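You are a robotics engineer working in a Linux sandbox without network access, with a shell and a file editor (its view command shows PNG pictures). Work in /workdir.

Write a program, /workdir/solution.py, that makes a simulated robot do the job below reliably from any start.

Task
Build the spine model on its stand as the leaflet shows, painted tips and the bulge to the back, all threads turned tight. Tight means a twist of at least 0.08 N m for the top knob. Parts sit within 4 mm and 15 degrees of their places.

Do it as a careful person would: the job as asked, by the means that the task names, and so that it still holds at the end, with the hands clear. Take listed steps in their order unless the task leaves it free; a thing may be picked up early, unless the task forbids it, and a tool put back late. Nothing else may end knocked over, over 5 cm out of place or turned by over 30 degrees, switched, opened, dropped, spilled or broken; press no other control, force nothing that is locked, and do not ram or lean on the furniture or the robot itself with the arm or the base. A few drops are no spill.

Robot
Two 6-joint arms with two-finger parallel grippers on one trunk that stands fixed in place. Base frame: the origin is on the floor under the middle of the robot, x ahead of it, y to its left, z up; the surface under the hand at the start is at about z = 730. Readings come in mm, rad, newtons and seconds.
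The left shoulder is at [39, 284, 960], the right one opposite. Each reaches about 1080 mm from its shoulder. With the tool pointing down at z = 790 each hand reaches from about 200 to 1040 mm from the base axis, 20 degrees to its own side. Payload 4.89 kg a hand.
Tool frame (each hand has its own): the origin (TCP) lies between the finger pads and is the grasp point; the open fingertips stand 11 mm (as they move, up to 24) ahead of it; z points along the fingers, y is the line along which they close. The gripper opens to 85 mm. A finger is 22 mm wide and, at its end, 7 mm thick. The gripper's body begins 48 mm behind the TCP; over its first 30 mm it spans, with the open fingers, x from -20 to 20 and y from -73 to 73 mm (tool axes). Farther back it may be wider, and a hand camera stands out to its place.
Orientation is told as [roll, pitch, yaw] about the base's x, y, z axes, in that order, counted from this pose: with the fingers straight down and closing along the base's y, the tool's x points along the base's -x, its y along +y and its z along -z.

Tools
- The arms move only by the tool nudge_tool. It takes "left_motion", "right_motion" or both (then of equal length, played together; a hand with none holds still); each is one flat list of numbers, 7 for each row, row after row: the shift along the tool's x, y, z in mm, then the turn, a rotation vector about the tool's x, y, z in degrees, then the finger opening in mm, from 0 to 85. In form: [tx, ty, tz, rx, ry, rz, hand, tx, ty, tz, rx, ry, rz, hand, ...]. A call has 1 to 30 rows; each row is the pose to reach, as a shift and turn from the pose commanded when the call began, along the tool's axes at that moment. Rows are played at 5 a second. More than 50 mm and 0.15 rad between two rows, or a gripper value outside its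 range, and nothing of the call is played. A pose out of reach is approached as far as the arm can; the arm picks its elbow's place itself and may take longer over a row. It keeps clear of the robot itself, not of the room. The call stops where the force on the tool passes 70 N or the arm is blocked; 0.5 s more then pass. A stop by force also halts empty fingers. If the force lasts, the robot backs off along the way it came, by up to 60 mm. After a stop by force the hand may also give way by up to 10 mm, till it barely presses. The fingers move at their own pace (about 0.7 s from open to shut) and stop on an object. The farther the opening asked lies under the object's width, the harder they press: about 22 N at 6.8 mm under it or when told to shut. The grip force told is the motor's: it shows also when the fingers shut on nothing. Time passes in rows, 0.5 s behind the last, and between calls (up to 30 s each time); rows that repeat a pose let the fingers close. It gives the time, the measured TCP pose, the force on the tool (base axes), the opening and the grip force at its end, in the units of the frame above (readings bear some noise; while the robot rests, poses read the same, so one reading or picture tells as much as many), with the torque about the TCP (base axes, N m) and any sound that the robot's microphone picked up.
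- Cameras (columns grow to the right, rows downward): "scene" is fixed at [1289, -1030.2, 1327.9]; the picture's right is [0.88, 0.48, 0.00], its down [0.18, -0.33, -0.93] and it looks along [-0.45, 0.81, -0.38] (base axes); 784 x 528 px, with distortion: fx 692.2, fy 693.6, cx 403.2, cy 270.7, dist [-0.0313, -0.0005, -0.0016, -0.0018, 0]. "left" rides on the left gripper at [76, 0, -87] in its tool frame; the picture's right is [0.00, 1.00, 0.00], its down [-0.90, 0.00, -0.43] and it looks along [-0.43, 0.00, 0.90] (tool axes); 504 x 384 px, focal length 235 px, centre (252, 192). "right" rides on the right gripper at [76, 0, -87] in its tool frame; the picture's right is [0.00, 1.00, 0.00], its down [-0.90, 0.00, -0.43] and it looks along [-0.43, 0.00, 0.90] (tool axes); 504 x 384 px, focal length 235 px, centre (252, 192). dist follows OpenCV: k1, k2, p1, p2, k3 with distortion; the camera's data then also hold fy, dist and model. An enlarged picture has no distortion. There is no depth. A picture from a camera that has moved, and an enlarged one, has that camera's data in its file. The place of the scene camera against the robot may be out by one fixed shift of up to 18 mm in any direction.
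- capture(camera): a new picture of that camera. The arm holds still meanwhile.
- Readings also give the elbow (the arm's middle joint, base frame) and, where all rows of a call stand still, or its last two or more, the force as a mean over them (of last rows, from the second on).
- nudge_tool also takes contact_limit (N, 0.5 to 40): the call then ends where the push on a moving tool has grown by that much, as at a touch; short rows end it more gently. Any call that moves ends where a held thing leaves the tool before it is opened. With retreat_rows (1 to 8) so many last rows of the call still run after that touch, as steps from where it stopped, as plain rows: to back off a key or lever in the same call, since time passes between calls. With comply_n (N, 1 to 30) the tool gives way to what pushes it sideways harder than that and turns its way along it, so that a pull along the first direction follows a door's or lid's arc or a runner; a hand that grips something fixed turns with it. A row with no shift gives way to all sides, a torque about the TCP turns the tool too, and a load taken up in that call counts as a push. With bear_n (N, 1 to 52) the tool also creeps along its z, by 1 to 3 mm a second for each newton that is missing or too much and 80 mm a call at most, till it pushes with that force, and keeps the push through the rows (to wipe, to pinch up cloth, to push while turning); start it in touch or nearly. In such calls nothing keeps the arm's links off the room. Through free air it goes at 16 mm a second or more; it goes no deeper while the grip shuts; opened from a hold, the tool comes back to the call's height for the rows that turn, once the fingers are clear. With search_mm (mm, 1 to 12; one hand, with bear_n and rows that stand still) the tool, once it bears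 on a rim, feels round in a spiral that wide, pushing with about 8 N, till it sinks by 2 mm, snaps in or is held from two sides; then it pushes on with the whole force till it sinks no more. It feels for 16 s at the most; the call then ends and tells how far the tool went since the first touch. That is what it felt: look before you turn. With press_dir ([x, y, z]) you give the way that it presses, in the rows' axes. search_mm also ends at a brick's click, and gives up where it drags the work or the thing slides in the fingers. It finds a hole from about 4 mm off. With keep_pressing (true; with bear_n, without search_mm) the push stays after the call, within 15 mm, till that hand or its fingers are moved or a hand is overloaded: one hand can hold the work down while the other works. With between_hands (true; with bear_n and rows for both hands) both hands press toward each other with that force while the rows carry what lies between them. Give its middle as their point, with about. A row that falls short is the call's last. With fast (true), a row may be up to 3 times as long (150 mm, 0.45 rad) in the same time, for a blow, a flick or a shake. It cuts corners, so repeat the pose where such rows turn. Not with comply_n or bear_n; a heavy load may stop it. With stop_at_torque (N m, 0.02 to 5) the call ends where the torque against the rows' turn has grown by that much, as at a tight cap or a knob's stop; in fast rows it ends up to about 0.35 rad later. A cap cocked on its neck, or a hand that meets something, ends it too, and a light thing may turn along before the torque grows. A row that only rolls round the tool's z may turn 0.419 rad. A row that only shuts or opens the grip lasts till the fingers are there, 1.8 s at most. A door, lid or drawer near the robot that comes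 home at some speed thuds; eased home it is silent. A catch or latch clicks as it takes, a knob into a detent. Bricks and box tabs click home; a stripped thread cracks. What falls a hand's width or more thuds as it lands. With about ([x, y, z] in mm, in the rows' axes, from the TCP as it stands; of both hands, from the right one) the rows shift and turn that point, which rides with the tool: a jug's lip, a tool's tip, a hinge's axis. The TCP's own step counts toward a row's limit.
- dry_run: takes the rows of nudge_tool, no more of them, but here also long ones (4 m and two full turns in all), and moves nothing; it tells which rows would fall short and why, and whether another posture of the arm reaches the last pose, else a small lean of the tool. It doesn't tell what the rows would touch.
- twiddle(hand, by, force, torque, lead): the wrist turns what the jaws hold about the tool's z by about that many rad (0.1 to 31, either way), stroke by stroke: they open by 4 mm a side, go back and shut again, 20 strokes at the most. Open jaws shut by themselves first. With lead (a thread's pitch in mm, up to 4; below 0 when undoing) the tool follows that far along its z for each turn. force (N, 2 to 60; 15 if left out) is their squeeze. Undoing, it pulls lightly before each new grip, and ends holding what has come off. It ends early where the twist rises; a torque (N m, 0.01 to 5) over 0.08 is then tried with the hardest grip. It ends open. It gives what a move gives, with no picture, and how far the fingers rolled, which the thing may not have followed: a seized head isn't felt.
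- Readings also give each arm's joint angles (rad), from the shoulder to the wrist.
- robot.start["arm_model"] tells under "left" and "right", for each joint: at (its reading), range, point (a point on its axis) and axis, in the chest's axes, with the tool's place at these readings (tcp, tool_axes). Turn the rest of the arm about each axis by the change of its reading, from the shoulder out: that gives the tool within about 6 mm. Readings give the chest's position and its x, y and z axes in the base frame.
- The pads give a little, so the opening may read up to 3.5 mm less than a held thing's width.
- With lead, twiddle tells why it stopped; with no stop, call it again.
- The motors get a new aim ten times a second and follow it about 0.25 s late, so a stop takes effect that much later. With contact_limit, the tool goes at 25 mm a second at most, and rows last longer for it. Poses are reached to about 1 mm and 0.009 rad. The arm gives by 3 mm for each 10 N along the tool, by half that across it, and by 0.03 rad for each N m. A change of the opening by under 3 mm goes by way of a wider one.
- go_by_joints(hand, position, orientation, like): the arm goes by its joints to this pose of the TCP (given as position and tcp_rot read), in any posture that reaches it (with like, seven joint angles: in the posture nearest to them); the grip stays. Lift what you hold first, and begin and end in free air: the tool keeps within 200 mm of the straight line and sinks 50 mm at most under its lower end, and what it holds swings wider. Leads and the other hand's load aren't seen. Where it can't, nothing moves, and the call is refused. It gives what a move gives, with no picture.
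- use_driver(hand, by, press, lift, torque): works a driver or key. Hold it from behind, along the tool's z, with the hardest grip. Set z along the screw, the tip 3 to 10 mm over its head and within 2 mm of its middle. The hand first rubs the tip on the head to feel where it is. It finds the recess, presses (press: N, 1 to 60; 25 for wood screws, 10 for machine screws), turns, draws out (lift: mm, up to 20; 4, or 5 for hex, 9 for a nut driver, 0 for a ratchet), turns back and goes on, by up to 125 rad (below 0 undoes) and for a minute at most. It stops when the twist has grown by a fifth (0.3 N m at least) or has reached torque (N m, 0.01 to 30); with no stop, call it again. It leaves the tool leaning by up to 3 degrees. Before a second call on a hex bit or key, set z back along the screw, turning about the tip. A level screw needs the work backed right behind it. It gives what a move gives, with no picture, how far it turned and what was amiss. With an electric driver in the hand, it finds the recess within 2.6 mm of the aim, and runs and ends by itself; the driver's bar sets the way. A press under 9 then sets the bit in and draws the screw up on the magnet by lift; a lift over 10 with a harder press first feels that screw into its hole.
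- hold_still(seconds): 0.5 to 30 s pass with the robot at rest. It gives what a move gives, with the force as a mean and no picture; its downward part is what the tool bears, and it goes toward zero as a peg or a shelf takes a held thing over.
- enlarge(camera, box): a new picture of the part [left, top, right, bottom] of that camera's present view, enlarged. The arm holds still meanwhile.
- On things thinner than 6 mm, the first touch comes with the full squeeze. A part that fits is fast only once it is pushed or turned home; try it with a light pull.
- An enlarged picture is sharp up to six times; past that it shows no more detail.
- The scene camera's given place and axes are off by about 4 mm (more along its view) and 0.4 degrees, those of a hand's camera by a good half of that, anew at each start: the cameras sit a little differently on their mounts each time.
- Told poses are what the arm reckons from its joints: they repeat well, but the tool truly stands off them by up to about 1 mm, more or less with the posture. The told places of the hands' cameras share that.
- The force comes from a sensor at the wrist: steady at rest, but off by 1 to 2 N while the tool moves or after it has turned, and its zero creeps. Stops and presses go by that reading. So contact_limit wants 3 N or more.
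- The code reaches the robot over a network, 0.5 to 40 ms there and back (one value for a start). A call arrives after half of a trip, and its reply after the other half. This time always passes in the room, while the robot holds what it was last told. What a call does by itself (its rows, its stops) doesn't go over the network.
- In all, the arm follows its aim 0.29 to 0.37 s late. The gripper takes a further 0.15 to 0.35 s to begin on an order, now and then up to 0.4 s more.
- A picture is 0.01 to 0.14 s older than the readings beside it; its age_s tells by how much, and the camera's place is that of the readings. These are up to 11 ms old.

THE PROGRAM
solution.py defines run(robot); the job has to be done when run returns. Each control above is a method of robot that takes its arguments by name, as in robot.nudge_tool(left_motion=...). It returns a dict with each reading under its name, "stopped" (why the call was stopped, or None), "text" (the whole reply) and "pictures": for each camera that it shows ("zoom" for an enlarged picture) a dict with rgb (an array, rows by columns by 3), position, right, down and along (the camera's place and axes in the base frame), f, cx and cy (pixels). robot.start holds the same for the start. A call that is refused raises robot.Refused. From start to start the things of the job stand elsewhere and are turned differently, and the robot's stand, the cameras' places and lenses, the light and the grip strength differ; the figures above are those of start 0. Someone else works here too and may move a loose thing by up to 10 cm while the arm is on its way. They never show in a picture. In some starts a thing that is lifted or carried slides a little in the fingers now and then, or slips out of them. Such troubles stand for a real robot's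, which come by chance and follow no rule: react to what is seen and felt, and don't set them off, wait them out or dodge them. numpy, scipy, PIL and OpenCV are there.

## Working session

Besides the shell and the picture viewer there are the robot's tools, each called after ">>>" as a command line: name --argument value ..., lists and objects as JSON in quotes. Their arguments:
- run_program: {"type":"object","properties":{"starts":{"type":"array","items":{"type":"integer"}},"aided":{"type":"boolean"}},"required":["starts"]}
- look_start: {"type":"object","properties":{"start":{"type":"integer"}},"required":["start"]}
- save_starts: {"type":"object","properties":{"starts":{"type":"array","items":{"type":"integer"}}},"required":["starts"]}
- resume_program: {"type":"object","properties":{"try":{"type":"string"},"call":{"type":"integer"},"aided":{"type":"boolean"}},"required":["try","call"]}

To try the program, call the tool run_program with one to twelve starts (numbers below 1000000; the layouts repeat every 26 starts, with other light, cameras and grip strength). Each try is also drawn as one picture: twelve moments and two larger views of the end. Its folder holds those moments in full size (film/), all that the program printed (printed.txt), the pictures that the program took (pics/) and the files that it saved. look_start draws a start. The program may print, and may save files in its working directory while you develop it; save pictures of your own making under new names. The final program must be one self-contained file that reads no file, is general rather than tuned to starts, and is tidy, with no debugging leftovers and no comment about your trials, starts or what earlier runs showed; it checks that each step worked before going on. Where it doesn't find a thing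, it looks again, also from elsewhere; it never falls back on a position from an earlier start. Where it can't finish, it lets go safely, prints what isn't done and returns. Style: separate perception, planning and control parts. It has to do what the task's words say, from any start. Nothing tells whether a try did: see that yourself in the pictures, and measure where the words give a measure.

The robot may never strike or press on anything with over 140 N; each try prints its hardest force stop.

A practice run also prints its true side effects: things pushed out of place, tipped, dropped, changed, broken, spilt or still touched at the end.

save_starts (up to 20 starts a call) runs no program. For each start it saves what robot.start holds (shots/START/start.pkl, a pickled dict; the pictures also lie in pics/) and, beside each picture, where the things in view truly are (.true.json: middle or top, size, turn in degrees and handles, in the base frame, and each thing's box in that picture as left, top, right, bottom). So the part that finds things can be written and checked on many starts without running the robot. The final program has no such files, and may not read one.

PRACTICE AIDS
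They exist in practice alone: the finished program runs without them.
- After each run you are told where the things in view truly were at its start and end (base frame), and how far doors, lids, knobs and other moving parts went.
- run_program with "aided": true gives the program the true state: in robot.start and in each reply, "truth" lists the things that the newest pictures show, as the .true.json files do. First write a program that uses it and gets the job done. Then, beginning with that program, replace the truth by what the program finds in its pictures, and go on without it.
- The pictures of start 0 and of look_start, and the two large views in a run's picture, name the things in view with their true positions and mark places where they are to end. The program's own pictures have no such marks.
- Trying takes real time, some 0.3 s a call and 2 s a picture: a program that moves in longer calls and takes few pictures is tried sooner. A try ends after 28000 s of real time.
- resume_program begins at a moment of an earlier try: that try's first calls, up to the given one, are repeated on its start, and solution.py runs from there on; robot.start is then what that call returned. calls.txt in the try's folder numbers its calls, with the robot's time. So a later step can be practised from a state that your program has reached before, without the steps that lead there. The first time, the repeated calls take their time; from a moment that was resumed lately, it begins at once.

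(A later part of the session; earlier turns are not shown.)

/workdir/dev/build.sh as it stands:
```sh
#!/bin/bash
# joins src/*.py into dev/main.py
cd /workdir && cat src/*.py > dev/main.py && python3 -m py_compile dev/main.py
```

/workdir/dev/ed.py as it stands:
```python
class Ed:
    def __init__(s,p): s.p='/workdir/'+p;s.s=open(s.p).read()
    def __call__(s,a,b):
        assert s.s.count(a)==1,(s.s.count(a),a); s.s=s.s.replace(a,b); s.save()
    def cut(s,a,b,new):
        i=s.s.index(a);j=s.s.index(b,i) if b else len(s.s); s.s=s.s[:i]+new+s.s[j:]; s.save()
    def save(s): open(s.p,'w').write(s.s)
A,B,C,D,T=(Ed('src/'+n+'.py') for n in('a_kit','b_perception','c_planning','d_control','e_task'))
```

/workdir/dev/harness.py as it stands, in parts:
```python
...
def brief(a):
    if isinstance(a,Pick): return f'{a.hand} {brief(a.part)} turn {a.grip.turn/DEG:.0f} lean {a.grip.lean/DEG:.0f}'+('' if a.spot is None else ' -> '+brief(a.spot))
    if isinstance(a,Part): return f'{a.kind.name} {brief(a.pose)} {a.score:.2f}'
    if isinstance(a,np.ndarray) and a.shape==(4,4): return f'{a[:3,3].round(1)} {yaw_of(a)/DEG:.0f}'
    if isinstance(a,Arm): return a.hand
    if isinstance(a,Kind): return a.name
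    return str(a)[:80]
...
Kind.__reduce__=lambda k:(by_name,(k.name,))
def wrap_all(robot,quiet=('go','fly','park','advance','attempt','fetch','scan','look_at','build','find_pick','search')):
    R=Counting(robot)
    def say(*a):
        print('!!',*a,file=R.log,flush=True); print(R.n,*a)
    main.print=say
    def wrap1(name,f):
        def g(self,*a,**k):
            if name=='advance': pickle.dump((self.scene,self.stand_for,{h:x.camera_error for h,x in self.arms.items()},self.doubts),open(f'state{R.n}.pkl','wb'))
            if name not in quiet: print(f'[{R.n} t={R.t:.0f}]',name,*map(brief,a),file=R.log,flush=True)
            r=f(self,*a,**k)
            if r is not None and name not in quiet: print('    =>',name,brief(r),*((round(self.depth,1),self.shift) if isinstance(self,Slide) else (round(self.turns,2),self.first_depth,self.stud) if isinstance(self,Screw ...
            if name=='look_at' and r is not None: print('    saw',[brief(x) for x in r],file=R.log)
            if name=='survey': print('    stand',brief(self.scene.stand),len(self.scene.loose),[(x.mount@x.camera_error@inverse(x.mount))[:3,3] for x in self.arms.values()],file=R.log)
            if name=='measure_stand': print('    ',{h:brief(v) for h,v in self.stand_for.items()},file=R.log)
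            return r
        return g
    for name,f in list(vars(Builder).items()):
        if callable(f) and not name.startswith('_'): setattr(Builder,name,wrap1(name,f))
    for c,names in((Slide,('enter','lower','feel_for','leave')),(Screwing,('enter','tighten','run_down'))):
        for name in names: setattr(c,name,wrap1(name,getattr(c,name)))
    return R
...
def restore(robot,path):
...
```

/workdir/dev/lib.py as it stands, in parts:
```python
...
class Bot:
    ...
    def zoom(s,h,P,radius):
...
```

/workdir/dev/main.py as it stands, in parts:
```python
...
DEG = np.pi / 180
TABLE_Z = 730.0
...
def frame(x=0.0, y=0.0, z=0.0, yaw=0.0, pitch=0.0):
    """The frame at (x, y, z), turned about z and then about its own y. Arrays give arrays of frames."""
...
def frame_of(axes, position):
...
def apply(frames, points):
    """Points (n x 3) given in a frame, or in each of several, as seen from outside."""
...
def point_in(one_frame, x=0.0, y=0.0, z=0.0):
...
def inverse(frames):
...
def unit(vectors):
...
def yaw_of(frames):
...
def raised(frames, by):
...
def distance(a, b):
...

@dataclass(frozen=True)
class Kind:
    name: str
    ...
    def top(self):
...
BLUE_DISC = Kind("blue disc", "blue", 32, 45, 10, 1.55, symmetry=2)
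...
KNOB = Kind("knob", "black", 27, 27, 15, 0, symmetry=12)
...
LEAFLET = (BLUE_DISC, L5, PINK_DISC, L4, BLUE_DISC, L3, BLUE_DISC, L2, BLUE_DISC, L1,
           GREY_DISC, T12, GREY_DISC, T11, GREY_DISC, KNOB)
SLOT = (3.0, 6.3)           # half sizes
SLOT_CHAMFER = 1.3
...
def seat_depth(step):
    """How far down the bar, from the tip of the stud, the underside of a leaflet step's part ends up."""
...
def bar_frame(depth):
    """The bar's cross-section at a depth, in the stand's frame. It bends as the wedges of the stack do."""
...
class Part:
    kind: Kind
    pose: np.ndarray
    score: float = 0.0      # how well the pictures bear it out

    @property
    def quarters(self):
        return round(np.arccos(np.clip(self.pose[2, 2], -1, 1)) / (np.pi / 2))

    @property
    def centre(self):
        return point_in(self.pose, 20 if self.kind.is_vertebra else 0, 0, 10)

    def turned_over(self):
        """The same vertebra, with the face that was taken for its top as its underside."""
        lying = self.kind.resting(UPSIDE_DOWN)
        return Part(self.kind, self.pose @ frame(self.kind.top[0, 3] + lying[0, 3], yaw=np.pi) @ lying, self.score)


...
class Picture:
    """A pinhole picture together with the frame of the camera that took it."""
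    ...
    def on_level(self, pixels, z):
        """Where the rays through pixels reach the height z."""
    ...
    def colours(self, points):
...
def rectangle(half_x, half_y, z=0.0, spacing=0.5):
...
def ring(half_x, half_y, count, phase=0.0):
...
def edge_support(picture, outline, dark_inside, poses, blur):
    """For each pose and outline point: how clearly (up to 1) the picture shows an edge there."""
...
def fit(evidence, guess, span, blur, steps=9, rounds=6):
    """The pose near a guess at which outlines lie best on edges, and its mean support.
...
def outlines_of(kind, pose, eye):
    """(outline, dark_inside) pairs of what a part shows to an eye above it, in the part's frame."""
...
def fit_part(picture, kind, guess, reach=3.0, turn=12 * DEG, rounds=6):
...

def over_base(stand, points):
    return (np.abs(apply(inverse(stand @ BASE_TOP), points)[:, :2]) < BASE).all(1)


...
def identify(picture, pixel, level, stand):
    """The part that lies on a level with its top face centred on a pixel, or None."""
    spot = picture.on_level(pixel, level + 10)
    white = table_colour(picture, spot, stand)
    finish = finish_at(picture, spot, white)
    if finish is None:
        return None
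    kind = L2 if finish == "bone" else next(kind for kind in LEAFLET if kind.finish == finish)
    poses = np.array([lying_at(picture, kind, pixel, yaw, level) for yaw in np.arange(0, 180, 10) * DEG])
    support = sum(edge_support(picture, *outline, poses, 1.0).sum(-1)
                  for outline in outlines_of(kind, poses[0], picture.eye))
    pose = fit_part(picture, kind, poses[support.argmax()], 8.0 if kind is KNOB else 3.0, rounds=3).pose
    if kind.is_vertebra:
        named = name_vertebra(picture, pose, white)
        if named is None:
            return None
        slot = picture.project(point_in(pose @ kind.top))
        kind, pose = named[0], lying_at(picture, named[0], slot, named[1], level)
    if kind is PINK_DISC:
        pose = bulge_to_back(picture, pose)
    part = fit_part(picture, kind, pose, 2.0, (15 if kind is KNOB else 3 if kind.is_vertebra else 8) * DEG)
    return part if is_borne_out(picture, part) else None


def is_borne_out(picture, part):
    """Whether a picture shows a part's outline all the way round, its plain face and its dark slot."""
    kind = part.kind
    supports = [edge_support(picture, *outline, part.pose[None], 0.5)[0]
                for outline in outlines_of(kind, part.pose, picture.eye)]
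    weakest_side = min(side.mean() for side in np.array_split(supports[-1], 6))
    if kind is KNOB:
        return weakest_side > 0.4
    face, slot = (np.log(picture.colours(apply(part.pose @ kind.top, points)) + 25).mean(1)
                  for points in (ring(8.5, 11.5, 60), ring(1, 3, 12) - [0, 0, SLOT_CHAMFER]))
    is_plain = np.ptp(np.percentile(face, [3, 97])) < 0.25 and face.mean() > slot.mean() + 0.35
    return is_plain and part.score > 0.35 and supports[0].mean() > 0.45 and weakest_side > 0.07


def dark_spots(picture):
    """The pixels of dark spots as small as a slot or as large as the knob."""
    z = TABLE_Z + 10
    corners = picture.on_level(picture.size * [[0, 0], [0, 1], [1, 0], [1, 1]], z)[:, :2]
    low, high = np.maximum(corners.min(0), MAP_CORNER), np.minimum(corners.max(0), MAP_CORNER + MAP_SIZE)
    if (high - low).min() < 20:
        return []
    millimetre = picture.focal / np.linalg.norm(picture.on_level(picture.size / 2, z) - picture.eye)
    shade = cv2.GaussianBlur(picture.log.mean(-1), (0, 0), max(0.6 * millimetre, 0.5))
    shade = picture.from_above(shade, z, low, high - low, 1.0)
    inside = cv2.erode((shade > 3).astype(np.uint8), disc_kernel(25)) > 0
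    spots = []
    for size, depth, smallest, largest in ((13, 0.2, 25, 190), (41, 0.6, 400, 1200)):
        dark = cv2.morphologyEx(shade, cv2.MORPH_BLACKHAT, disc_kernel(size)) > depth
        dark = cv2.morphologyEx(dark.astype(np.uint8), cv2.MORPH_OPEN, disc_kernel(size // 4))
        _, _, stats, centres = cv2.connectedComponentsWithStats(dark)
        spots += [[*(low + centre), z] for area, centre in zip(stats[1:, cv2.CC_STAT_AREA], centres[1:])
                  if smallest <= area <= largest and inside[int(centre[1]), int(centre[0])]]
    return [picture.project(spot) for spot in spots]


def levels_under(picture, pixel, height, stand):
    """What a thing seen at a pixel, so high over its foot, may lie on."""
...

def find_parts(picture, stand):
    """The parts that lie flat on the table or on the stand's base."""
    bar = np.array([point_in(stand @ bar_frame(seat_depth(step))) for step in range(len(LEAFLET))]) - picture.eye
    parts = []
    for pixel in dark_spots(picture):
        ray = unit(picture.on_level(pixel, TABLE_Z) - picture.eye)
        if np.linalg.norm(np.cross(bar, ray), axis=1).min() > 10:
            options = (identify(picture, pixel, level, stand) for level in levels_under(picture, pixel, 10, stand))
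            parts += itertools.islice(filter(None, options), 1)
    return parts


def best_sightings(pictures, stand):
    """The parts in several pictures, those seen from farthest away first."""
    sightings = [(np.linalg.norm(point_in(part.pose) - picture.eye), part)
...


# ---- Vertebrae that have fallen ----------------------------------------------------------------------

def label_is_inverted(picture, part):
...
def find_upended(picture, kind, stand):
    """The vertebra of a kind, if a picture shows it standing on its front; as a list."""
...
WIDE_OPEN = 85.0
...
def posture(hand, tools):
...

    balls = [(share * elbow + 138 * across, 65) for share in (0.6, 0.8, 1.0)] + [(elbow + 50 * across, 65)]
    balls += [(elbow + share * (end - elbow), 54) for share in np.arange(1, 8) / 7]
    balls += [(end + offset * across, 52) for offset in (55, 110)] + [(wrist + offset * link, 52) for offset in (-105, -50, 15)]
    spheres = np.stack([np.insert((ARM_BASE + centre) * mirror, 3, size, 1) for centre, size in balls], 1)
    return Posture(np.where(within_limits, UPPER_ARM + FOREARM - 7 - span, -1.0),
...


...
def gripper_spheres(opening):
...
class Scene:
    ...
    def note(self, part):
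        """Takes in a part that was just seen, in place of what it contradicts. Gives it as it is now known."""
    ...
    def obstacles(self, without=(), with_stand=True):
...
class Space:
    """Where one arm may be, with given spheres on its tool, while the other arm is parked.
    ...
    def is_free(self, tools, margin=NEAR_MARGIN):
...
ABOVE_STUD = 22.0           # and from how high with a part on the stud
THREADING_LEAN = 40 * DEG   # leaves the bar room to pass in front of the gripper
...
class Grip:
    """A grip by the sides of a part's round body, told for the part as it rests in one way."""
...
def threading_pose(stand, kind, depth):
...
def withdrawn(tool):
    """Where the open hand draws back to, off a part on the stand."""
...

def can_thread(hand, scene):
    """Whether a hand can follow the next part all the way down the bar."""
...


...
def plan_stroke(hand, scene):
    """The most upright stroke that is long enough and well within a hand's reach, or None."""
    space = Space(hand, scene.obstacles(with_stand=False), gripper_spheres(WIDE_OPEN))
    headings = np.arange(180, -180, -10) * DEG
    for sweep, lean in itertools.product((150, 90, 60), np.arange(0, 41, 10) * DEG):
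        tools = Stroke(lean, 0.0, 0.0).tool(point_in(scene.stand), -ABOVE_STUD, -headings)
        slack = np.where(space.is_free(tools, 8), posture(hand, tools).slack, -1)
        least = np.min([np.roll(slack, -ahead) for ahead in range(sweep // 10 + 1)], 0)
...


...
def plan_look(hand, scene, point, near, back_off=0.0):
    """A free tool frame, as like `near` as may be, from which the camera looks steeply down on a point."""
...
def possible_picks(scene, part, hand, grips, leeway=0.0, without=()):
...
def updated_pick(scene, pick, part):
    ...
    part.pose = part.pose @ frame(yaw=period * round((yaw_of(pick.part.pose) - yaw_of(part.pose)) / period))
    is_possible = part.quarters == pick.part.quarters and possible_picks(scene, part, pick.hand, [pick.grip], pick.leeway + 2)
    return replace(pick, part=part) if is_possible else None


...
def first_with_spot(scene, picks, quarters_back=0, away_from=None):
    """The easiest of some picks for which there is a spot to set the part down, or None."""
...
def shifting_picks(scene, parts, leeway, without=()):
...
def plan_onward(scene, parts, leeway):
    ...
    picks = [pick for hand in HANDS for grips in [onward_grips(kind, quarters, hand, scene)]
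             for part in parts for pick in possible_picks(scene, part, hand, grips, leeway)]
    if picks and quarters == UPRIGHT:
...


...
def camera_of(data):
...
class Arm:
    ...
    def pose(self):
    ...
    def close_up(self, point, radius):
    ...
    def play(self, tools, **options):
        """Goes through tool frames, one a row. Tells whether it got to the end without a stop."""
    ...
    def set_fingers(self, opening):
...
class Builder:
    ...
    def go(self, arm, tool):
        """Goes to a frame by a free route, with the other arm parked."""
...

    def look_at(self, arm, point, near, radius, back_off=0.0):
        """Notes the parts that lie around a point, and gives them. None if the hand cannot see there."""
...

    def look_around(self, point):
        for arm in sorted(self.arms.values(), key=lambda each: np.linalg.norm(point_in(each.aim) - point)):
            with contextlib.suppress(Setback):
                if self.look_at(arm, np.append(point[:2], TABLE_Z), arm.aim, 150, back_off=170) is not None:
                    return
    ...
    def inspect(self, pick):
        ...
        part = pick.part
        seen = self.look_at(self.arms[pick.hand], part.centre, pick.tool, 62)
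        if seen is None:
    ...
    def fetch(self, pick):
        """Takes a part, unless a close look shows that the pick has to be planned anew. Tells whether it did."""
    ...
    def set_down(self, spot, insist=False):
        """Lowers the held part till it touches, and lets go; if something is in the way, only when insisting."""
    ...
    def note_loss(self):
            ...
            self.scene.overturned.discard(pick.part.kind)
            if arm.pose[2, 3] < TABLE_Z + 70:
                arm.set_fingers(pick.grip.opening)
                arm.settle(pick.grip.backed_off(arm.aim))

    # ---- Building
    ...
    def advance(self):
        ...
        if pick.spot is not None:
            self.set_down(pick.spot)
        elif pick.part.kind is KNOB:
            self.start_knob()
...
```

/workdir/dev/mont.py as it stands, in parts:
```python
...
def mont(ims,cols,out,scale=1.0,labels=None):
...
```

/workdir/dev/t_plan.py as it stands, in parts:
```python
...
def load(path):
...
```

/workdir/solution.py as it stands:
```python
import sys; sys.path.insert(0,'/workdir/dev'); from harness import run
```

View /workdir/runs/019_start14/film/08_189s.png

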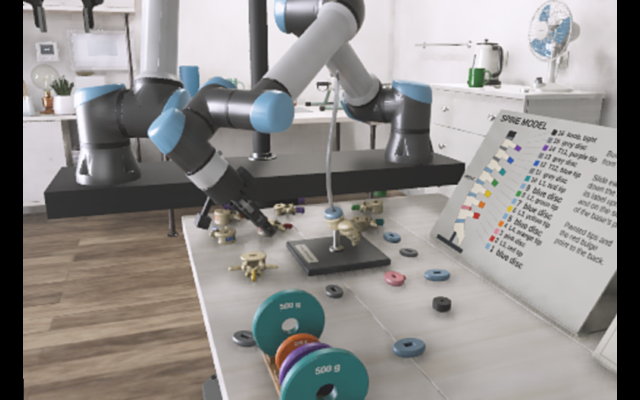

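```bash
cd /workdir/dev && cat > /tmp/e1.py <<'E'
from ed import *
C("""    balls = [(share * elbow + 138 * across, 65) for share in (0.6, 0.8, 1.0)] + [(elbow + 50 * across, 65)]
    balls += [(elbow + share * (end - elbow), 54) for share in np.arange(1, 8) / 7]
    balls += [(end + offset * across, 52) for offset in (55, 110)] + [(wrist + offset * link, 52) for offset in (-105, -50, 15)]
""","""    balls = [(share * elbow + 138 * across, 75) for share in (0.6, 0.8, 1.0)] + [(elbow + 50 * across, 75)]
    balls += [(elbow + share * (end - elbow), 68) for share in np.arange(1, 8) / 7]
    balls += [(end + offset * across, 58) for offset in (55, 110)] + [(wrist + offset * link, 58) for offset in (-105, -50, 10)]
""")
C.cut("def can_thread(hand, scene):","@dataclass\nclass Stroke",'''def slack_at_stand(hand, scene, tools, tool_spheres):
    """For each tool frame: the arm's reach to spare, or -1 where it is not free. The gripper may be at the stand."""
    free = Space(hand, scene.obstacles(with_stand=False), tool_spheres).is_free(tools, 8)
    free &= Space(hand, scene.obstacles(), tool_spheres[:0]).is_free(tools, 8)
    return np.where(free, posture(hand, tools).slack, -1)


def can_thread(hand, scene):
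    """Whether a hand can follow the next part all the way down the bar."""
    depths = np.linspace(-ABOVE_STUD, seat_depth(scene.stacked), 12)
    tools = [threading_pose(scene.stand, scene.wanted, depth) for depth in depths]
    spheres = Grip(scene.wanted, 0.0, THREADING_LEAN).spheres()
    return slack_at_stand(hand, scene, np.array(tools + [withdrawn(tools[-1])]), spheres).min() > 8


''')
C("""    space = Space(hand, scene.obstacles(with_stand=False), gripper_spheres(WIDE_OPEN))
    headings""","    headings")
C("slack = np.where(space.is_free(tools, 8), posture(hand, tools).slack, -1)","slack = slack_at_stand(hand, scene, tools, gripper_spheres(WIDE_OPEN))")
T("""            if arm.pose[2, 3] < TABLE_Z + 70:
                arm.set_fingers(pick.grip.opening)
""","""            arm.set_fingers(pick.grip.opening)
            if arm.pose[2, 3] < TABLE_Z + 70:
""")
E
PYTHONPATH=. python3 /tmp/e1.py; bash build.sh; ls ../runs/018_start2/pics | head -3;  ls ../runs/018_start2/pics | sed -n '95,125p' | tr '\n' ' '; cat mont.py
```

```text
324_scene.json
324_scene.png
325_left.json
717_zoom.json 717_zoom.png 721_zoom.json 721_zoom.png 724_zoom.json 724_zoom.png 727_zoom.json 727_zoom.png 730_zoom.json 730_zoom.png 733_zoom.json 733_zoom.png 736_zoom.json 736_zoom.png 740_zoom.json 740_zoom.png 744_zoom.json 744_zoom.png 748_zoom.json 748_zoom.png 751_zoom.json 751_zoom.png 755_zoom.json 755_zoom.png 758_zoom.json 758_zoom.png 761_zoom.json 761_zoom.png 764_zoom.json 764_zoom.png 767_zoom.json import sys,cv2,numpy as np
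def mont(ims,cols,out,scale=1.0,labels=None):
    ims=[cv2.imread(i) if isinstance(i,str) else i for i in ims]
    h=max(i.shape[0] for i in ims);w=max(i.shape[1] for i in ims)
    rows=(len(ims)+cols-1)//cols
    H,W=int(h*scale),int(w*scale)
    M=np.zeros((rows*H,cols*W,3),np.uint8)
    for k,i in enumerate(ims):
        if i.ndim==2: i=cv2.cvtColor(i,cv2.COLOR_GRAY2BGR)
        i=cv2.resize(i,(int(i.shape[1]*scale),int(i.shape[0]*scale)),interpolation=cv2.INTER_AREA if scale<1 else cv2.INTER_CUBIC)
        if labels: cv2.putText(i,str(labels[k]),(3,14),0,0.5,(0,0,255),1)
        M[(k//cols)*H:(k//cols)*H+i.shape[0],(k%cols)*W:(k%cols)*W+i.shape[1]]=i
    cv2.imwrite(out,M)
if __name__=='__main__':
    mont(sys.argv[4:],int(sys.argv[2]),sys.argv[1],float(sys.argv[3]),[a[-28:] for a in sys.argv[4:]])
```

```bash
cd /workdir/dev && ls ../runs/018_start2/pics | grep png | tr '\n' ' ' | cut -c1-1500; cat ../runs/018_start2/pics/717_zoom.json | cut -c1-600; python3 mont.py ../view/m.png 4 0.6 ../runs/018_start2/pics/{717,721,724,727,730,733,736,740}_zoom.png
```

```text
324_scene.png 325_left.png 326_right.png 329_zoom.png 345_zoom.png 348_zoom.png 352_zoom.png 355_zoom.png 376_zoom.png 381_zoom.png 398_zoom.png 415_zoom.png 418_zoom.png 421_zoom.png 425_zoom.png 431_zoom.png 449_zoom.png 470_zoom.png 475_zoom.png 481_zoom.png 484_zoom.png 501_zoom.png 517_zoom.png 523_zoom.png 540_zoom.png 548_zoom.png 552_zoom.png 560_zoom.png 566_zoom.png 581_zoom.png 602_zoom.png 619_zoom.png 624_zoom.png 629_zoom.png 632_zoom.png 648_zoom.png 663_zoom.png 668_zoom.png 683_zoom.png 687_zoom.png 691_zoom.png 694_zoom.png 698_zoom.png 701_zoom.png 705_zoom.png 708_zoom.png 713_zoom.png 717_zoom.png 721_zoom.png 724_zoom.png 727_zoom.png 730_zoom.png 733_zoom.png 736_zoom.png 740_zoom.png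 744_zoom.png 748_zoom.png 751_zoom.png 755_zoom.png 758_zoom.png 761_zoom.png 764_zoom.png 767_zoom.png 770_zoom.png 773_zoom.png 776_zoom.png 779_zoom.png 782_zoom.png 785_zoom.png 788_zoom.png 792_zoom.png 796_zoom.png 800_zoom.png 804_zoom.png 807_zoom.png 811_zoom.png 815_zoom.png 818_zoom.png 822_zoom.png 826_zoom.png 830_zoom.png 834_zoom.png 838_zoom.png 841_zoom.png 845_zoom.png 
{"position": [653.8, -80.5, 1086.5], "right": [-0.8664, 0.4993, 0.0036], "down": [0.4528, 0.7825, 0.4276], "along": [0.2107, 0.3721, -0.904], "f": 439.5, "cx": 254.8, "cy": 333.4, "age_s": 0.082}
```

View /workdir/view/m.png

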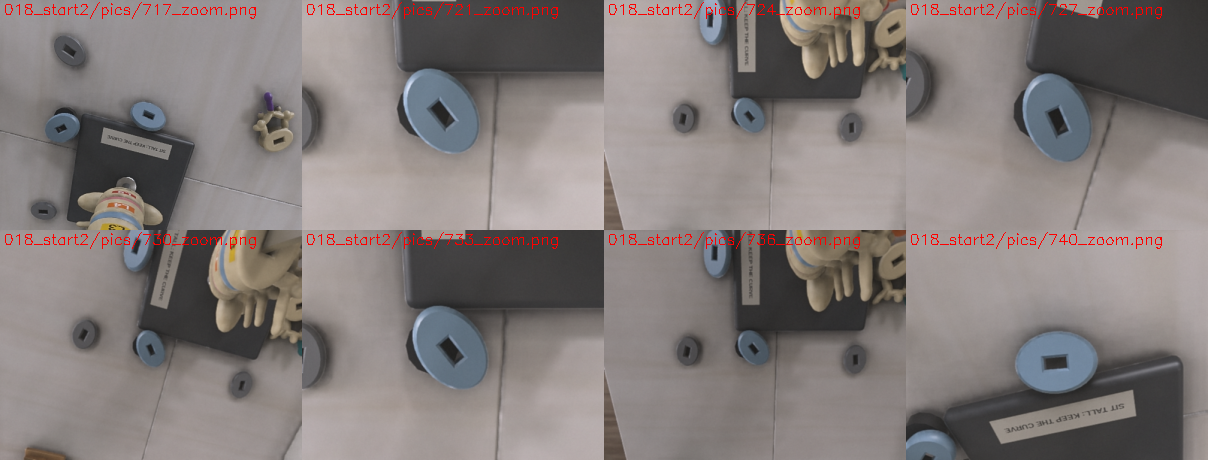

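```bash
cd /workdir/dev && cat > /tmp/e2.py <<'E'
from ed import *
A("""    score: float = 0.0      # how well the pictures bear it out
""","""    score: float = 0.0      # how well the pictures bear it out
    leans: bool = False     # it lies aslant on something; the pose is then a level one about the same middle
""")
B('''def over_base(stand, points):''','''def fit_aslant(picture, part):
    """A part fitted anew with its height and tilt left free, by sampling ever closer about the best poses."""
    kind, generator = part.kind, np.random.default_rng(0)
    face, outlines = part.pose @ kind.top, outlines_of(kind, part.pose, picture.eye)
    ways = np.array([[1, 0, 0], [0, 1, 0], unit(apply(inverse(face), [picture.eye])[0])])
    mean, spread = np.array([0, 0, 10.0, 0, 0, 0]), np.diag([1.5, 1.5, 8, 12 * DEG, 12 * DEG, 6 * DEG]) ** 2
    for blur in np.geomspace(1.2, 0.3, 8):
        trials = generator.multivariate_normal(mean, spread, 400)
        turns = Rotation.from_rotvec(trials[:, 3:]).as_matrix()
        poses = face @ np.array([frame_of(*move) for move in zip(turns, trials[:, :3] @ ways)]) @ inverse(kind.top)
        scores = np.concatenate([edge_support(picture, *outline, poses, blur) for outline in outlines], -1).mean(-1)
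        best = np.argsort(-scores)[:40]
        mean, spread = trials[best].mean(0), 1.5 * np.cov(trials[best].T)
    return Part(kind, poses[best[0]], float(scores[best[0]]))


def levelled(part):
    x, y, z = point_in(part.pose @ part.kind.middle)
    return Part(part.kind, frame(x, y, max(z - part.kind.height / 2, TABLE_Z), yaw_of(part.pose)), part.score, leans=True)


def over_base(stand, points):''')
B('''    """The part that lies on a level with its top face centred on a pixel, or None."""''','''    """The part that may lie on a level with its top face centred on a pixel, or None."""''')
B('''    part = fit_part(picture, kind, pose, 2.0, (15 if kind is KNOB else 3 if kind.is_vertebra else 8) * DEG)
    return part if is_borne_out(picture, part) else None
''','''    return fit_part(picture, kind, pose, 2.0, (15 if kind is KNOB else 3 if kind.is_vertebra else 8) * DEG)
''')
B.cut('def find_parts(picture, stand):','def best_sightings','''def part_at(picture, pixel, stand):
    """The part that a picture bears out around a dark spot: flat on the table or the base, or else aslant."""
    options = [identify(picture, pixel, level, stand) for level in levels_under(picture, pixel, 10, stand)]
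    for part in filter(None, options):
        if is_borne_out(picture, part):
            return part
    for part in (fit_aslant(picture, flat) for flat in options if flat and flat.kind is not KNOB):
        if is_borne_out(picture, part) and TABLE_Z - 5 < part.pose[2, 3] < TABLE_Z + 40:
            return levelled(part)
    return None


def find_parts(picture, stand):
    """The parts that lie about with a slotted face up, and the knob."""
    bar = np.array([point_in(stand @ bar_frame(seat_depth(step))) for step in range(len(LEAFLET))]) - picture.eye
    off_bar = [pixel for pixel in dark_spots(picture)
               if np.linalg.norm(np.cross(bar, unit(picture.on_level(pixel, TABLE_Z) - picture.eye)), axis=1).min() > 10]
    return list(filter(None, (part_at(picture, pixel, stand) for pixel in off_bar)))


''')
C("for part in parts for pick in possible_picks(scene, part, hand, grips, leeway)]","for part in parts if not part.leans for pick in possible_picks(scene, part, hand, grips, leeway)]")
C("""    is_possible = part.quarters == pick.part.quarters and possible_picks(scene, part, pick.hand, [pick.grip], pick.leeway + 2)
    return replace(pick, part=part) if is_possible else None
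""","""    if part.quarters != pick.part.quarters or (part.leans and not pick.part.leans):
        return None
    return replace(pick, part=part) if possible_picks(scene, part, pick.hand, [pick.grip], pick.leeway + 2) else None
""")
A("return Part(self.kind, self.pose @ frame(self.kind.top[0, 3] + lying[0, 3], yaw=np.pi) @ lying, self.score)","return replace(self, pose=self.pose @ frame(self.kind.top[0, 3] + lying[0, 3], yaw=np.pi) @ lying)")
T("            self.set_down(pick.spot)\n","            self.set_down(pick.spot, insist=pick.part.leans)\n")
E
PYTHONPATH=. python3 /tmp/e2.py; bash build.sh
sed -i "s/{a.score:.2f}'/{a.score:.2f}'+' LEANS'*a.leans/" harness.py
cat > t_pics.py <<'E'
from harness import *
import json,glob,cv2
def pic(p):
    d=json.load(open(p[:-4]+'.json'));d['rgb']=cv2.imread(p)[...,::-1].copy();return Picture(d,camera_of(d))
if __name__=='__main__':
    run=sys.argv[1]
    st=sorted(glob.glob(f'/workdir/runs/{run}/state*.pkl'),key=lambda s:int(s.split('state')[1][:-4]))[-1]
    sc=pickle.load(open(st,'rb'))[0]
    for p in sorted(glob.glob(f'/workdir/runs/{run}/pics/*zoom.png')):
        t0=time.time();ps=find_parts(pic(p),sc.stand)
        if any(x.leans for x in ps): print(p[-12:-9],f'{time.time()-t0:.1f}',[brief(x) for x in ps if x.leans])
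E
python3 t_pics.py 018_start2 | head -40; python3 t_pics.py 019_start0;  python3 t_pics.py 019_start14
```

```text
566 0.5 ['blue disc [681.2 -42.3 740.2] 36 0.58 LEANS']
683 0.5 ['blue disc [673.9 -47.  753.1] 45 0.50 LEANS']
691 0.4 ['blue disc [778.3 -83.2 759.5] 82 0.51 LEANS']
698 0.8 ['blue disc [677.5 -43.5 751.3] 44 0.47 LEANS']
705 0.8 ['blue disc [779.7 -77.9 746.7] 82 0.56 LEANS']
713 0.5 ['blue disc [672.1 -46.7 755.1] 47 0.49 LEANS']
717 2.2 ['T12 (blue tip) [776.9  22.4 751. ] 123 0.45 LEANS']
721 0.4 ['blue disc [778.4 -83.2 760.1] 82 0.52 LEANS']
727 0.5 ['blue disc [777.8 -83.5 761.8] 84 0.51 LEANS']
733 0.6 ['blue disc [778.4 -82.3 758.6] 83 0.47 LEANS']
740 0.9 ['blue disc [682.3 -42.  742.3] 28 0.48 LEANS']
744 2.0 ['T12 (blue tip) [797.1  22.5 738.2] 111 0.42 LEANS']
748 0.5 ['blue disc [778.9 -83.6 761.4] 84 0.52 LEANS']
755 0.8 ['blue disc [778.7 -82.2 758.6] 84 0.46 LEANS']
761 0.4 ['blue disc [777.9 -83.6 760.8] 84 0.51 LEANS']
767 0.6 ['blue disc [778.  -83.3 761.3] 83 0.51 LEANS']
773 0.7 ['blue disc [777.7 -83.3 761.1] 83 0.51 LEANS']
779 0.8 ['blue disc [777.9 -83.2 760.8] 82 0.51 LEANS']
785 0.5 ['blue disc [777.7 -83.1 760.3] 83 0.51 LEANS']
792 0.9 ['blue disc [678.9 -42.9 741.1] 30 0.50 LEANS']
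796 1.9 ['T12 (blue tip) [779.6  13.5 760.2] 119 0.47 LEANS']
800 0.9 ['blue disc [670.9 -45.4 755.7] 44 0.51 LEANS']
807 0.9 ['blue disc [678.9 -44.  742.7] 31 0.46 LEANS']
815 0.5 ['blue disc [778.8 -82.7 756.5] 84 0.49 LEANS']
822 0.6 ['blue disc [673.3 -44.3 749.1] 39 0.48 LEANS']
826 1.7 ['T12 (blue tip) [787.1  17.2 747.6] 113 0.47 LEANS']
830 1.0 ['blue disc [674.2 -46.8 752.8] 41 0.49 LEANS']
838 0.6 ['blue disc [778.7 -83.2 760.6] 83 0.53 LEANS']
845 0.5 ['blue disc [778.1 -83.2 760.2] 84 0.52 LEANS']
201 2.0 ['pink disc [691.9  51.1 740.9] 93 0.48 LEANS']
```

```bash
cd /workdir/dev && cat > /tmp/e3.py <<'E'
from ed import *
B.cut("def fit_aslant(","def over_base(","")
B.cut("def is_borne_out(","def dark_spots(",'''def shows_slotted_face(picture, part):
    face, slot = (np.log(picture.colours(apply(part.pose @ part.kind.top, points)) + 25).mean(1)
                  for points in (ring(8.5, 11.5, 60), ring(1, 3, 12) - [0, 0, SLOT_CHAMFER]))
    return np.ptp(np.percentile(face, [3, 97])) < 0.25 and face.mean() > slot.mean() + 0.35


def is_borne_out(picture, part):
    """Whether a picture shows a part's outline all the way round, its plain face and its dark slot."""
    supports = [edge_support(picture, *outline, part.pose[None], 0.5)[0]
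                for outline in outlines_of(part.kind, part.pose, picture.eye)]
    weakest_side = min(side.mean() for side in np.array_split(supports[-1], 6))
    if part.kind is KNOB:
        return weakest_side > 0.4
    return shows_slotted_face(picture, part) and part.score > 0.35 and supports[0].mean() > 0.45 and weakest_side > 0.07


''')
B.cut("def part_at(","def best_sightings",'''def readings_of(picture, stand):
    """For each dark spot off the bar: the parts that it may belong to."""
    bar = np.array([point_in(stand @ bar_frame(seat_depth(step))) for step in range(len(LEAFLET))]) - picture.eye
    for pixel in dark_spots(picture):
        ray = unit(picture.on_level(pixel, TABLE_Z) - picture.eye)
        if np.linalg.norm(np.cross(bar, ray), axis=1).min() > 10:
            options = [identify(picture, pixel, level, stand) for level in levels_under(picture, pixel, 10, stand)]
            yield list(filter(None, options))


def find_parts(picture, stand):
    """The parts that lie flat on the table or on the stand's base."""
    parts = []
    for options in readings_of(picture, stand):
        parts += [part for part in options if is_borne_out(picture, part)][:1]
    return parts


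''')
B('''# ---- Vertebrae that have fallen ----------------------------------------------------------------------
''','''# ---- Parts that have fallen --------------------------------------------------------------------------

def slots_of(picture, kind, stand):
    """Frames on the lines of sight to the slots that may belong to parts of a kind, however those lie."""
    slot = [(picture, rectangle(*np.add(SLOT, SLOT_CHAMFER)), 0), (picture, rectangle(*SLOT, -SLOT_CHAMFER), 1)]
    return [fit(slot, part.pose @ kind.top, [3, 3, 12, 10 * DEG], 0.5, steps=5)[0]
            for options in readings_of(picture, stand) for part in options[:1]
            if part.kind is kind and kind is not KNOB and shows_slotted_face(picture, part)]


def find_leaning(pictures, kind, stand):
    """The parts of a kind that lie on something else, placed by where two pictures show their slots."""
    eyes, found = np.array([picture.eye for picture in pictures]), []
    for slots in itertools.product(*(slots_of(picture, kind, stand) for picture in pictures)):
        rays = unit([point_in(slot) for slot in slots] - eyes)
        ends = eyes + rays * np.linalg.lstsq(rays.T * [1, -1], eyes[1] - eyes[0], rcond=None)[0][:, None]
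        pose = frame(*ends.mean(0), yaw_of(slots[0])) @ frame(*-point_in(kind.top))
        if np.linalg.norm(ends[0] - ends[1]) < 4 and -5 < pose[2, 3] - TABLE_Z < 35:
            found.append(Part(kind, raised(pose, max(0, TABLE_Z - pose[2, 3])), leans=True))
    return found

''')
T.cut("    def look_at(","    def look_around(",'''    def view(self, arm, point, near, back_off):
        """Brings a hand's camera over a point. Tells whether it could."""
        view = plan_look(arm.hand, self.scene, point, near, back_off)
        if view is not None:
            self.go(arm, view)
            arm.set_fingers(WIDE_OPEN)
        return view is not None

    def look_for(self, kind, arm, point, near, radius, back_off=0.0):
        """Notes the parts that lie around a point, and gives them. None if the hand cannot see there.

        Parts of the given kind are also found where they stand on end or lean on something.
        """
        stand = self.scene.stand
        if not self.view(arm, point, near, back_off):
            return None
        picture = arm.close_up(point, radius)
        parts = find_parts(picture, stand)
        if kind.is_vertebra and not any(part.kind is kind for part in parts):
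            parts += find_upended(picture, kind, stand)
        if len(slots_of(picture, kind, stand)) > sum(part.kind is kind for part in parts):
            aside = max(60 * arm.aim[:3, 1] * [[1], [-1]], key=lambda shift: np.linalg.norm(point + shift - point_in(stand)))
            if self.view(arm, point + aside, arm.aim, back_off):
                leaning = find_leaning([picture, arm.close_up(point, radius)], kind, stand)
                parts += [part for part in leaning if all(distance(part.pose, other.pose) > 15 for other in parts)]
        return [self.scene.note(part) for part in parts]

''')
T("self.look_at(arm, np.append(point[:2], TABLE_Z), arm.aim, 150, back_off=170)","self.look_for(self.scene.wanted, arm, np.append(point[:2], TABLE_Z), arm.aim, 150, 170)")
T("self.look_at(self.arms[pick.hand], part.centre, pick.tool, 62)","self.look_for(part.kind, self.arms[pick.hand], part.centre, pick.tool, 62)")
E
PYTHONPATH=. python3 /tmp/e3.py; bash build.sh; sed -i "s/'look_at'/'look_for'/g; s/quiet=('go',/quiet=('view','go',/" harness.py
cat > t_x.py <<'E'
from t_pics import *
sc=pickle.load(open('/workdir/runs/018_start2/state338.pkl','rb'))[0]
P=lambda n:pic(f'/workdir/runs/018_start2/pics/{n}_zoom.png')
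for n in (683,687,691,694,698,701,705,708,713,717,721,740,792): print(n,P(n).eye.round(),[brief(x) for x in slots_of(P(n),BLUE_DISC,sc.stand)])
for a,b in ((683,740),(698,740),(691,705),(687,694),(717,724),(721,717),(713,792)):
    print(a,b,np.linalg.norm(P(a).eye-P(b).eye).round(),[brief(x) for x in find_leaning([P(a),P(b)],BLUE_DISC,sc.stand)])
E
python3 t_x.py
```

```text
683 [ 617. -104.  907.] ['[686.2 -37.  729.2] 35']
687 [ 654.  -84. 1087.] ['[788.5 -84.7 732.5] 82', '[681.6 -39.7 714.1] 37']
691 [769. -64. 929.] ['[781.2 -87.7 733. ] 84']
694 [ 752.  -49. 1086.] ['[782.6 -90.  717.4] 85', '[673.1 -45.2 717.4] 39']
698 [ 615. -106.  908.] ['[683.5 -39.4 743.7] 36']
701 [ 652.  -86. 1086.] ['[792.7 -80.1 732.5] 83', '[685.1 -37.2 727.9] 38']
705 [ 829. -124.  920.] ['[768.3 -68.5 716.5] 84']
708 [ 823. -118. 1085.] ['[776.1 -74.6 729.4] 83', '[674.8 -34.4 735.6] 41']
713 [ 614. -101.  907.] ['[681.7 -40.3 741. ] 35']
717 [ 654.  -80. 1086.] ['[789.  -85.  732.5] 83', '[680.9 -41.2 726.1] 38']
721 [769. -66. 926.] ['[781.5 -87.6 731.7] 84']
740 [601. -87. 907.] ['[689.  -36.7 731.9] 36']
792 [600. -87. 908.] ['[678.5 -42.6 744.4] 35']
683 740 23.0 ['blue disc [680.5 -42.2 736.5] 35 0.00 LEANS']
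698 740 23.0 ['blue disc [682.1 -40.7 736.3] 36 0.00 LEANS']
691 705 85.0 []
687 694 104.0 ['blue disc [779.  -85.1 747.9] 82 0.00 LEANS', 'blue disc [679.4 -44.6 738.4] 37 0.00 LEANS']
717 724 103.0 ['blue disc [779.3 -85.1 748.4] 83 0.00 LEANS', 'blue disc [679.6 -44.7 738.7] 38 0.00 LEANS']
721 717 198.0 ['blue disc [779.9 -84.8 746.3] 84 0.00 LEANS']
713 792 20.0 ['blue disc [680.2 -41.6 732.7] 35 0.00 LEANS']
```

```bash
cd /workdir/dev && ls ../runs/019_start1/*.pkl | head -30 | xargs -n1 basename | tr '\n' ' '; cat > x_knob.py <<'E'
import sys; sys.path.insert(0,'/workdir/dev')
from harness import *
def run(robot):
    R,b=restore(robot,'019_start1/state90.pkl');sc=b.scene;rng=np.random.default_rng(1);out=[]
    spot=None
    for i in range(12):
        p=[x for x in sc.loose if x.kind is KNOB]
        if not p: print('lost');break
        pk=first_with_spot(sc,shifting_picks(sc,p,0),away_from=[np.array([838,-73,730])])
        if spot is None: spot=pk.spot
        if not b.fetch(pk): continue
        arm=b.arms[pk.hand]
        if i==0: out.append(('held',arm.close_up(point_in(arm.pose@inverse(pk.grip.hold),z=8),30)))
        h=[30,50,80,110,140,60][i%6]
        t=raised(frame(*spot[:3,3],yaw_of(pk.part.pose))@pk.grip.hold,h)
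        b.go(arm,t);arm.is_holding=False;b.held=None
        d=unit([rng.normal(),rng.normal(),0])*18+[0,0,15]
        arm.opening=45;arm.play([frame(*(d*k*(k>0)))@t for k in (0,1,2,3)])
        arm.play([arm.aim])
        s=b.look_for(KNOB,arm,spot[:3,3],arm.aim,150,170);out.append((h,arm.close_up(spot[:3,3],150)))
        k=[x for x in s if x.kind is KNOB]
        print(R.n,h,brief(spot),[brief(x) for x in k])
        if k: b.view(arm,k[0].centre,arm.aim,0);out[-1]=(h,arm.close_up(k[0].centre,30))
    pickle.dump(out,open('knob.pkl','wb'))
E
echo "import sys; sys.path.insert(0,'/workdir/dev'); from x_knob import run" > ../solution.py
```

```text
state119.pkl state150.pkl state168.pkl state188.pkl state2.pkl state215.pkl state233.pkl state254.pkl state269.pkl state287.pkl state297.pkl state321.pkl state338.pkl state357.pkl state376.pkl state394.pkl state412.pkl state422.pkl state442.pkl state460.pkl state476.pkl state491.pkl state507.pkl 
```

>>> resume_program --try "019_start1" --call 90

```text
start 1: the program crashed; ended at 49 s after 2 calls; force stops 0; side effects: none; picture: runs/020_start1/film.png
truly, at the start (base frame, mm): large disc middle [736.0, -260.0, 735.0], turned -67.0 degrees; red marked vertebra middle [616.0, 126.0, 745.0], turned -179.0 degrees; bulging disc middle [902.0, -91.0, 735.0], turned 60.0 degrees; orange marked vertebra middle [461.0, 112.0, 745.0], turned 45.0 degrees; large disc middle [964.0, -224.0, 735.0], turned 156.0 degrees; yellow marked vertebra middle [594.0, -56.0, 744.0], turned 86.0 degrees; large disc middle [851.0, -144.0, 735.0], turned 167.0 degrees; green marked vertebra middle [809.0, 365.0, 744.0], turned -74.0 degrees; large disc middle [729.0, -116.0, 735.0], turned 144.0 degrees; teal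 marked vertebra middle [730.0, 277.0, 743.0], turned 150.0 degrees; small disc middle [800.0, -191.0, 734.0], turned -35.0 degrees; blue marked vertebra middle [526.0, 39.0, 742.0], turned -49.0 degrees; small disc middle [633.0, -169.0, 734.0], turned -132.0 degrees; purple marked vertebra middle [564.0, 241.0, 741.0], turned 155.0 degrees; small disc middle [951.0, -37.0, 734.0], turned 21.0 degrees; top knob middle [838.0, -73.0, 737.0], turned 125.0 degrees
truly, at the end (base frame, mm): large disc middle [736.0, -260.0, 735.0], turned -67.0 degrees; red marked vertebra middle [616.0, 126.0, 745.0], turned -179.0 degrees; bulging disc middle [902.0, -91.0, 735.0], turned 60.0 degrees; orange marked vertebra middle [461.0, 112.0, 745.0], turned 45.0 degrees; large disc middle [964.0, -224.0, 735.0], turned 156.0 degrees; yellow marked vertebra middle [594.0, -56.0, 744.0], turned 86.0 degrees; large disc middle [851.0, -144.0, 735.0], turned 167.0 degrees; green marked vertebra middle [809.0, 365.0, 744.0], turned -74.0 degrees; large disc middle [729.0, -116.0, 735.0], turned 144.0 degrees; teal marked vertebra middle [730.0, 277.0, 743.0], turned 150.0 degrees; small disc middle [800.0, -191.0, 734.0], turned -35.0 degrees; blue marked vertebra middle [526.0, 39.0, 742.0], turned -49.0 degrees; small disc middle [633.0, -169.0, 734.0], turned -132.0 degrees; purple marked vertebra middle [564.0, 241.0, 741.0], turned 155.0 degrees; small disc middle [951.0, -37.0, 734.0], turned 21.0 degrees; top knob middle [838.0, -73.0, 737.0], turned 125.0 degrees
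Traceback (most recent call last):
  File "/workdir/dev/x_knob.py", line 4, in run
    R,b=restore(robot,'019_start1/state90.pkl');sc=b.scene;rng=np.random.default_rng(1);out=[]
        ~~~~~~~^^^^^^^^^^^^^^^^^^^^^^^^^^^^^^^^
  File "/workdir/dev/harness.py", line 49, in restore
    R=wrap_all(robot);b=Builder(R);b.scene,b.stand_for,err,*d=pickle.load(open('/workdir/runs/'+path,'rb'))
                                                                          ~~~~^^^^^^^^^^^^^^^^^^^^^^^^^^^^
FileNotFoundError: [Errno 2] No such file or directory: '/workdir/runs/019_start1/state90.pkl'
```

```bash
cd /workdir/dev && sed -i "s/state90/state119/" x_knob.py && sed -i "s/if name=='advance': pickle/if name in('find_pick','tighten_knob'): pickle/" harness.py
```

```text
(no output)
```

>>> resume_program --try "019_start1" --call 119

```text
start 1: the program ran to its end; ended at 398 s after 171 calls; force stops 0; side effects: none; picture: runs/021_start1/film.png
truly, at the start (base frame, mm): large disc middle [736.0, -260.0, 735.0], turned -67.0 degrees; red marked vertebra middle [616.0, 126.0, 745.0], turned -179.0 degrees; bulging disc middle [902.0, -91.0, 735.0], turned 60.0 degrees; orange marked vertebra middle [461.0, 112.0, 745.0], turned 45.0 degrees; large disc middle [964.0, -224.0, 735.0], turned 156.0 degrees; yellow marked vertebra middle [594.0, -56.0, 744.0], turned 86.0 degrees; large disc middle [851.0, -144.0, 735.0], turned 167.0 degrees; green marked vertebra middle [809.0, 365.0, 744.0], turned -74.0 degrees; large disc middle [729.0, -116.0, 735.0], turned 144.0 degrees; teal marked vertebra middle [730.0, 277.0, 743.0], turned 150.0 degrees; small disc middle [800.0, -191.0, 734.0], turned -35.0 degrees; blue marked vertebra middle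 [526.0, 39.0, 742.0], turned -49.0 degrees; small disc middle [633.0, -169.0, 734.0], turned -132.0 degrees; purple marked vertebra middle [564.0, 241.0, 741.0], turned 155.0 degrees; small disc middle [951.0, -37.0, 734.0], turned 21.0 degrees; top knob middle [838.0, -73.0, 737.0], turned 125.0 degrees
truly, at the end (base frame, mm): large disc middle [736.0, -260.0, 735.0], turned -67.0 degrees; red marked vertebra middle [616.0, 126.0, 745.0], turned -179.0 degrees; bulging disc middle [902.0, -91.0, 735.0], turned 60.0 degrees; orange marked vertebra middle [461.0, 112.0, 745.0], turned 45.0 degrees; large disc middle [964.0, -224.0, 735.0], turned 156.0 degrees; yellow marked vertebra middle [593.0, -56.0, 744.0], turned 86.0 degrees; large disc middle [851.0, -144.0, 735.0], turned 167.0 degrees; green marked vertebra middle [809.0, 365.0, 744.0], turned -74.0 degrees; large disc middle [749.0, 19.0, 819.0], turned 135.0 degrees; teal marked vertebra middle [730.0, 277.0, 743.0], turned 150.0 degrees; small disc middle [800.0, -191.0, 734.0], turned -35.0 degrees; blue marked vertebra middle [526.0, 39.0, 742.0], turned -49.0 degrees; small disc middle [633.0, -169.0, 734.0], turned -132.0 degrees; purple marked vertebra middle [564.0, 241.0, 741.0], turned 155.0 degrees; small disc middle [951.0, -37.0, 734.0], turned 21.0 degrees; top knob middle [622.0, -95.0, 743.0], turned -89.0 degrees
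19 30 [ 675.7 -105.   730. ] 40 ['knob [676.7 -98.3 730. ] 18 0.70']
39 50 [ 675.7 -105.   730. ] 40 ['knob [ 668.  -135.5  730. ] 50 0.73']
57 80 [ 675.7 -105.   730. ] 40 ['knob [ 689.9 -106.4  730. ] 8 0.72']
76 110 [ 675.7 -105.   730. ] 40 ['knob [669.  -93.3 730. ] 49 0.70']
94 140 [ 675.7 -105.   730. ] 40 ['knob [ 675.9 -104.2  730. ] -2 0.70']
114 60 [ 675.7 -105.   730. ] 40 ['knob [ 676.1 -105.5  730. ] -0 0.73']
133 30 [ 675.7 -105.   730. ] 40 ['knob [ 674.7 -104.4  730. ] 1 0.69']
153 50 [ 675.7 -105.   730. ] 40 ['knob [ 681.8 -142.7  730. ] 11 0.73']
171 80 [ 675.7 -105.   730. ] 40 []
lost
```

```bash
cd /workdir/dev && cat > t_x.py <<'E'
from t_pics import *
from mont import mont
out=pickle.load(open('/workdir/runs/021_start1/knob.pkl','rb'))
g=lambda im:(255*(im/255.)**0.6).astype(np.uint8)
mont([g(p.rgb[...,::-1]).copy() for h,p in out],5,'../view/m.png',0.6,[h for h,p in out])
E
python3 t_x.py
```

```text
(no output)
```

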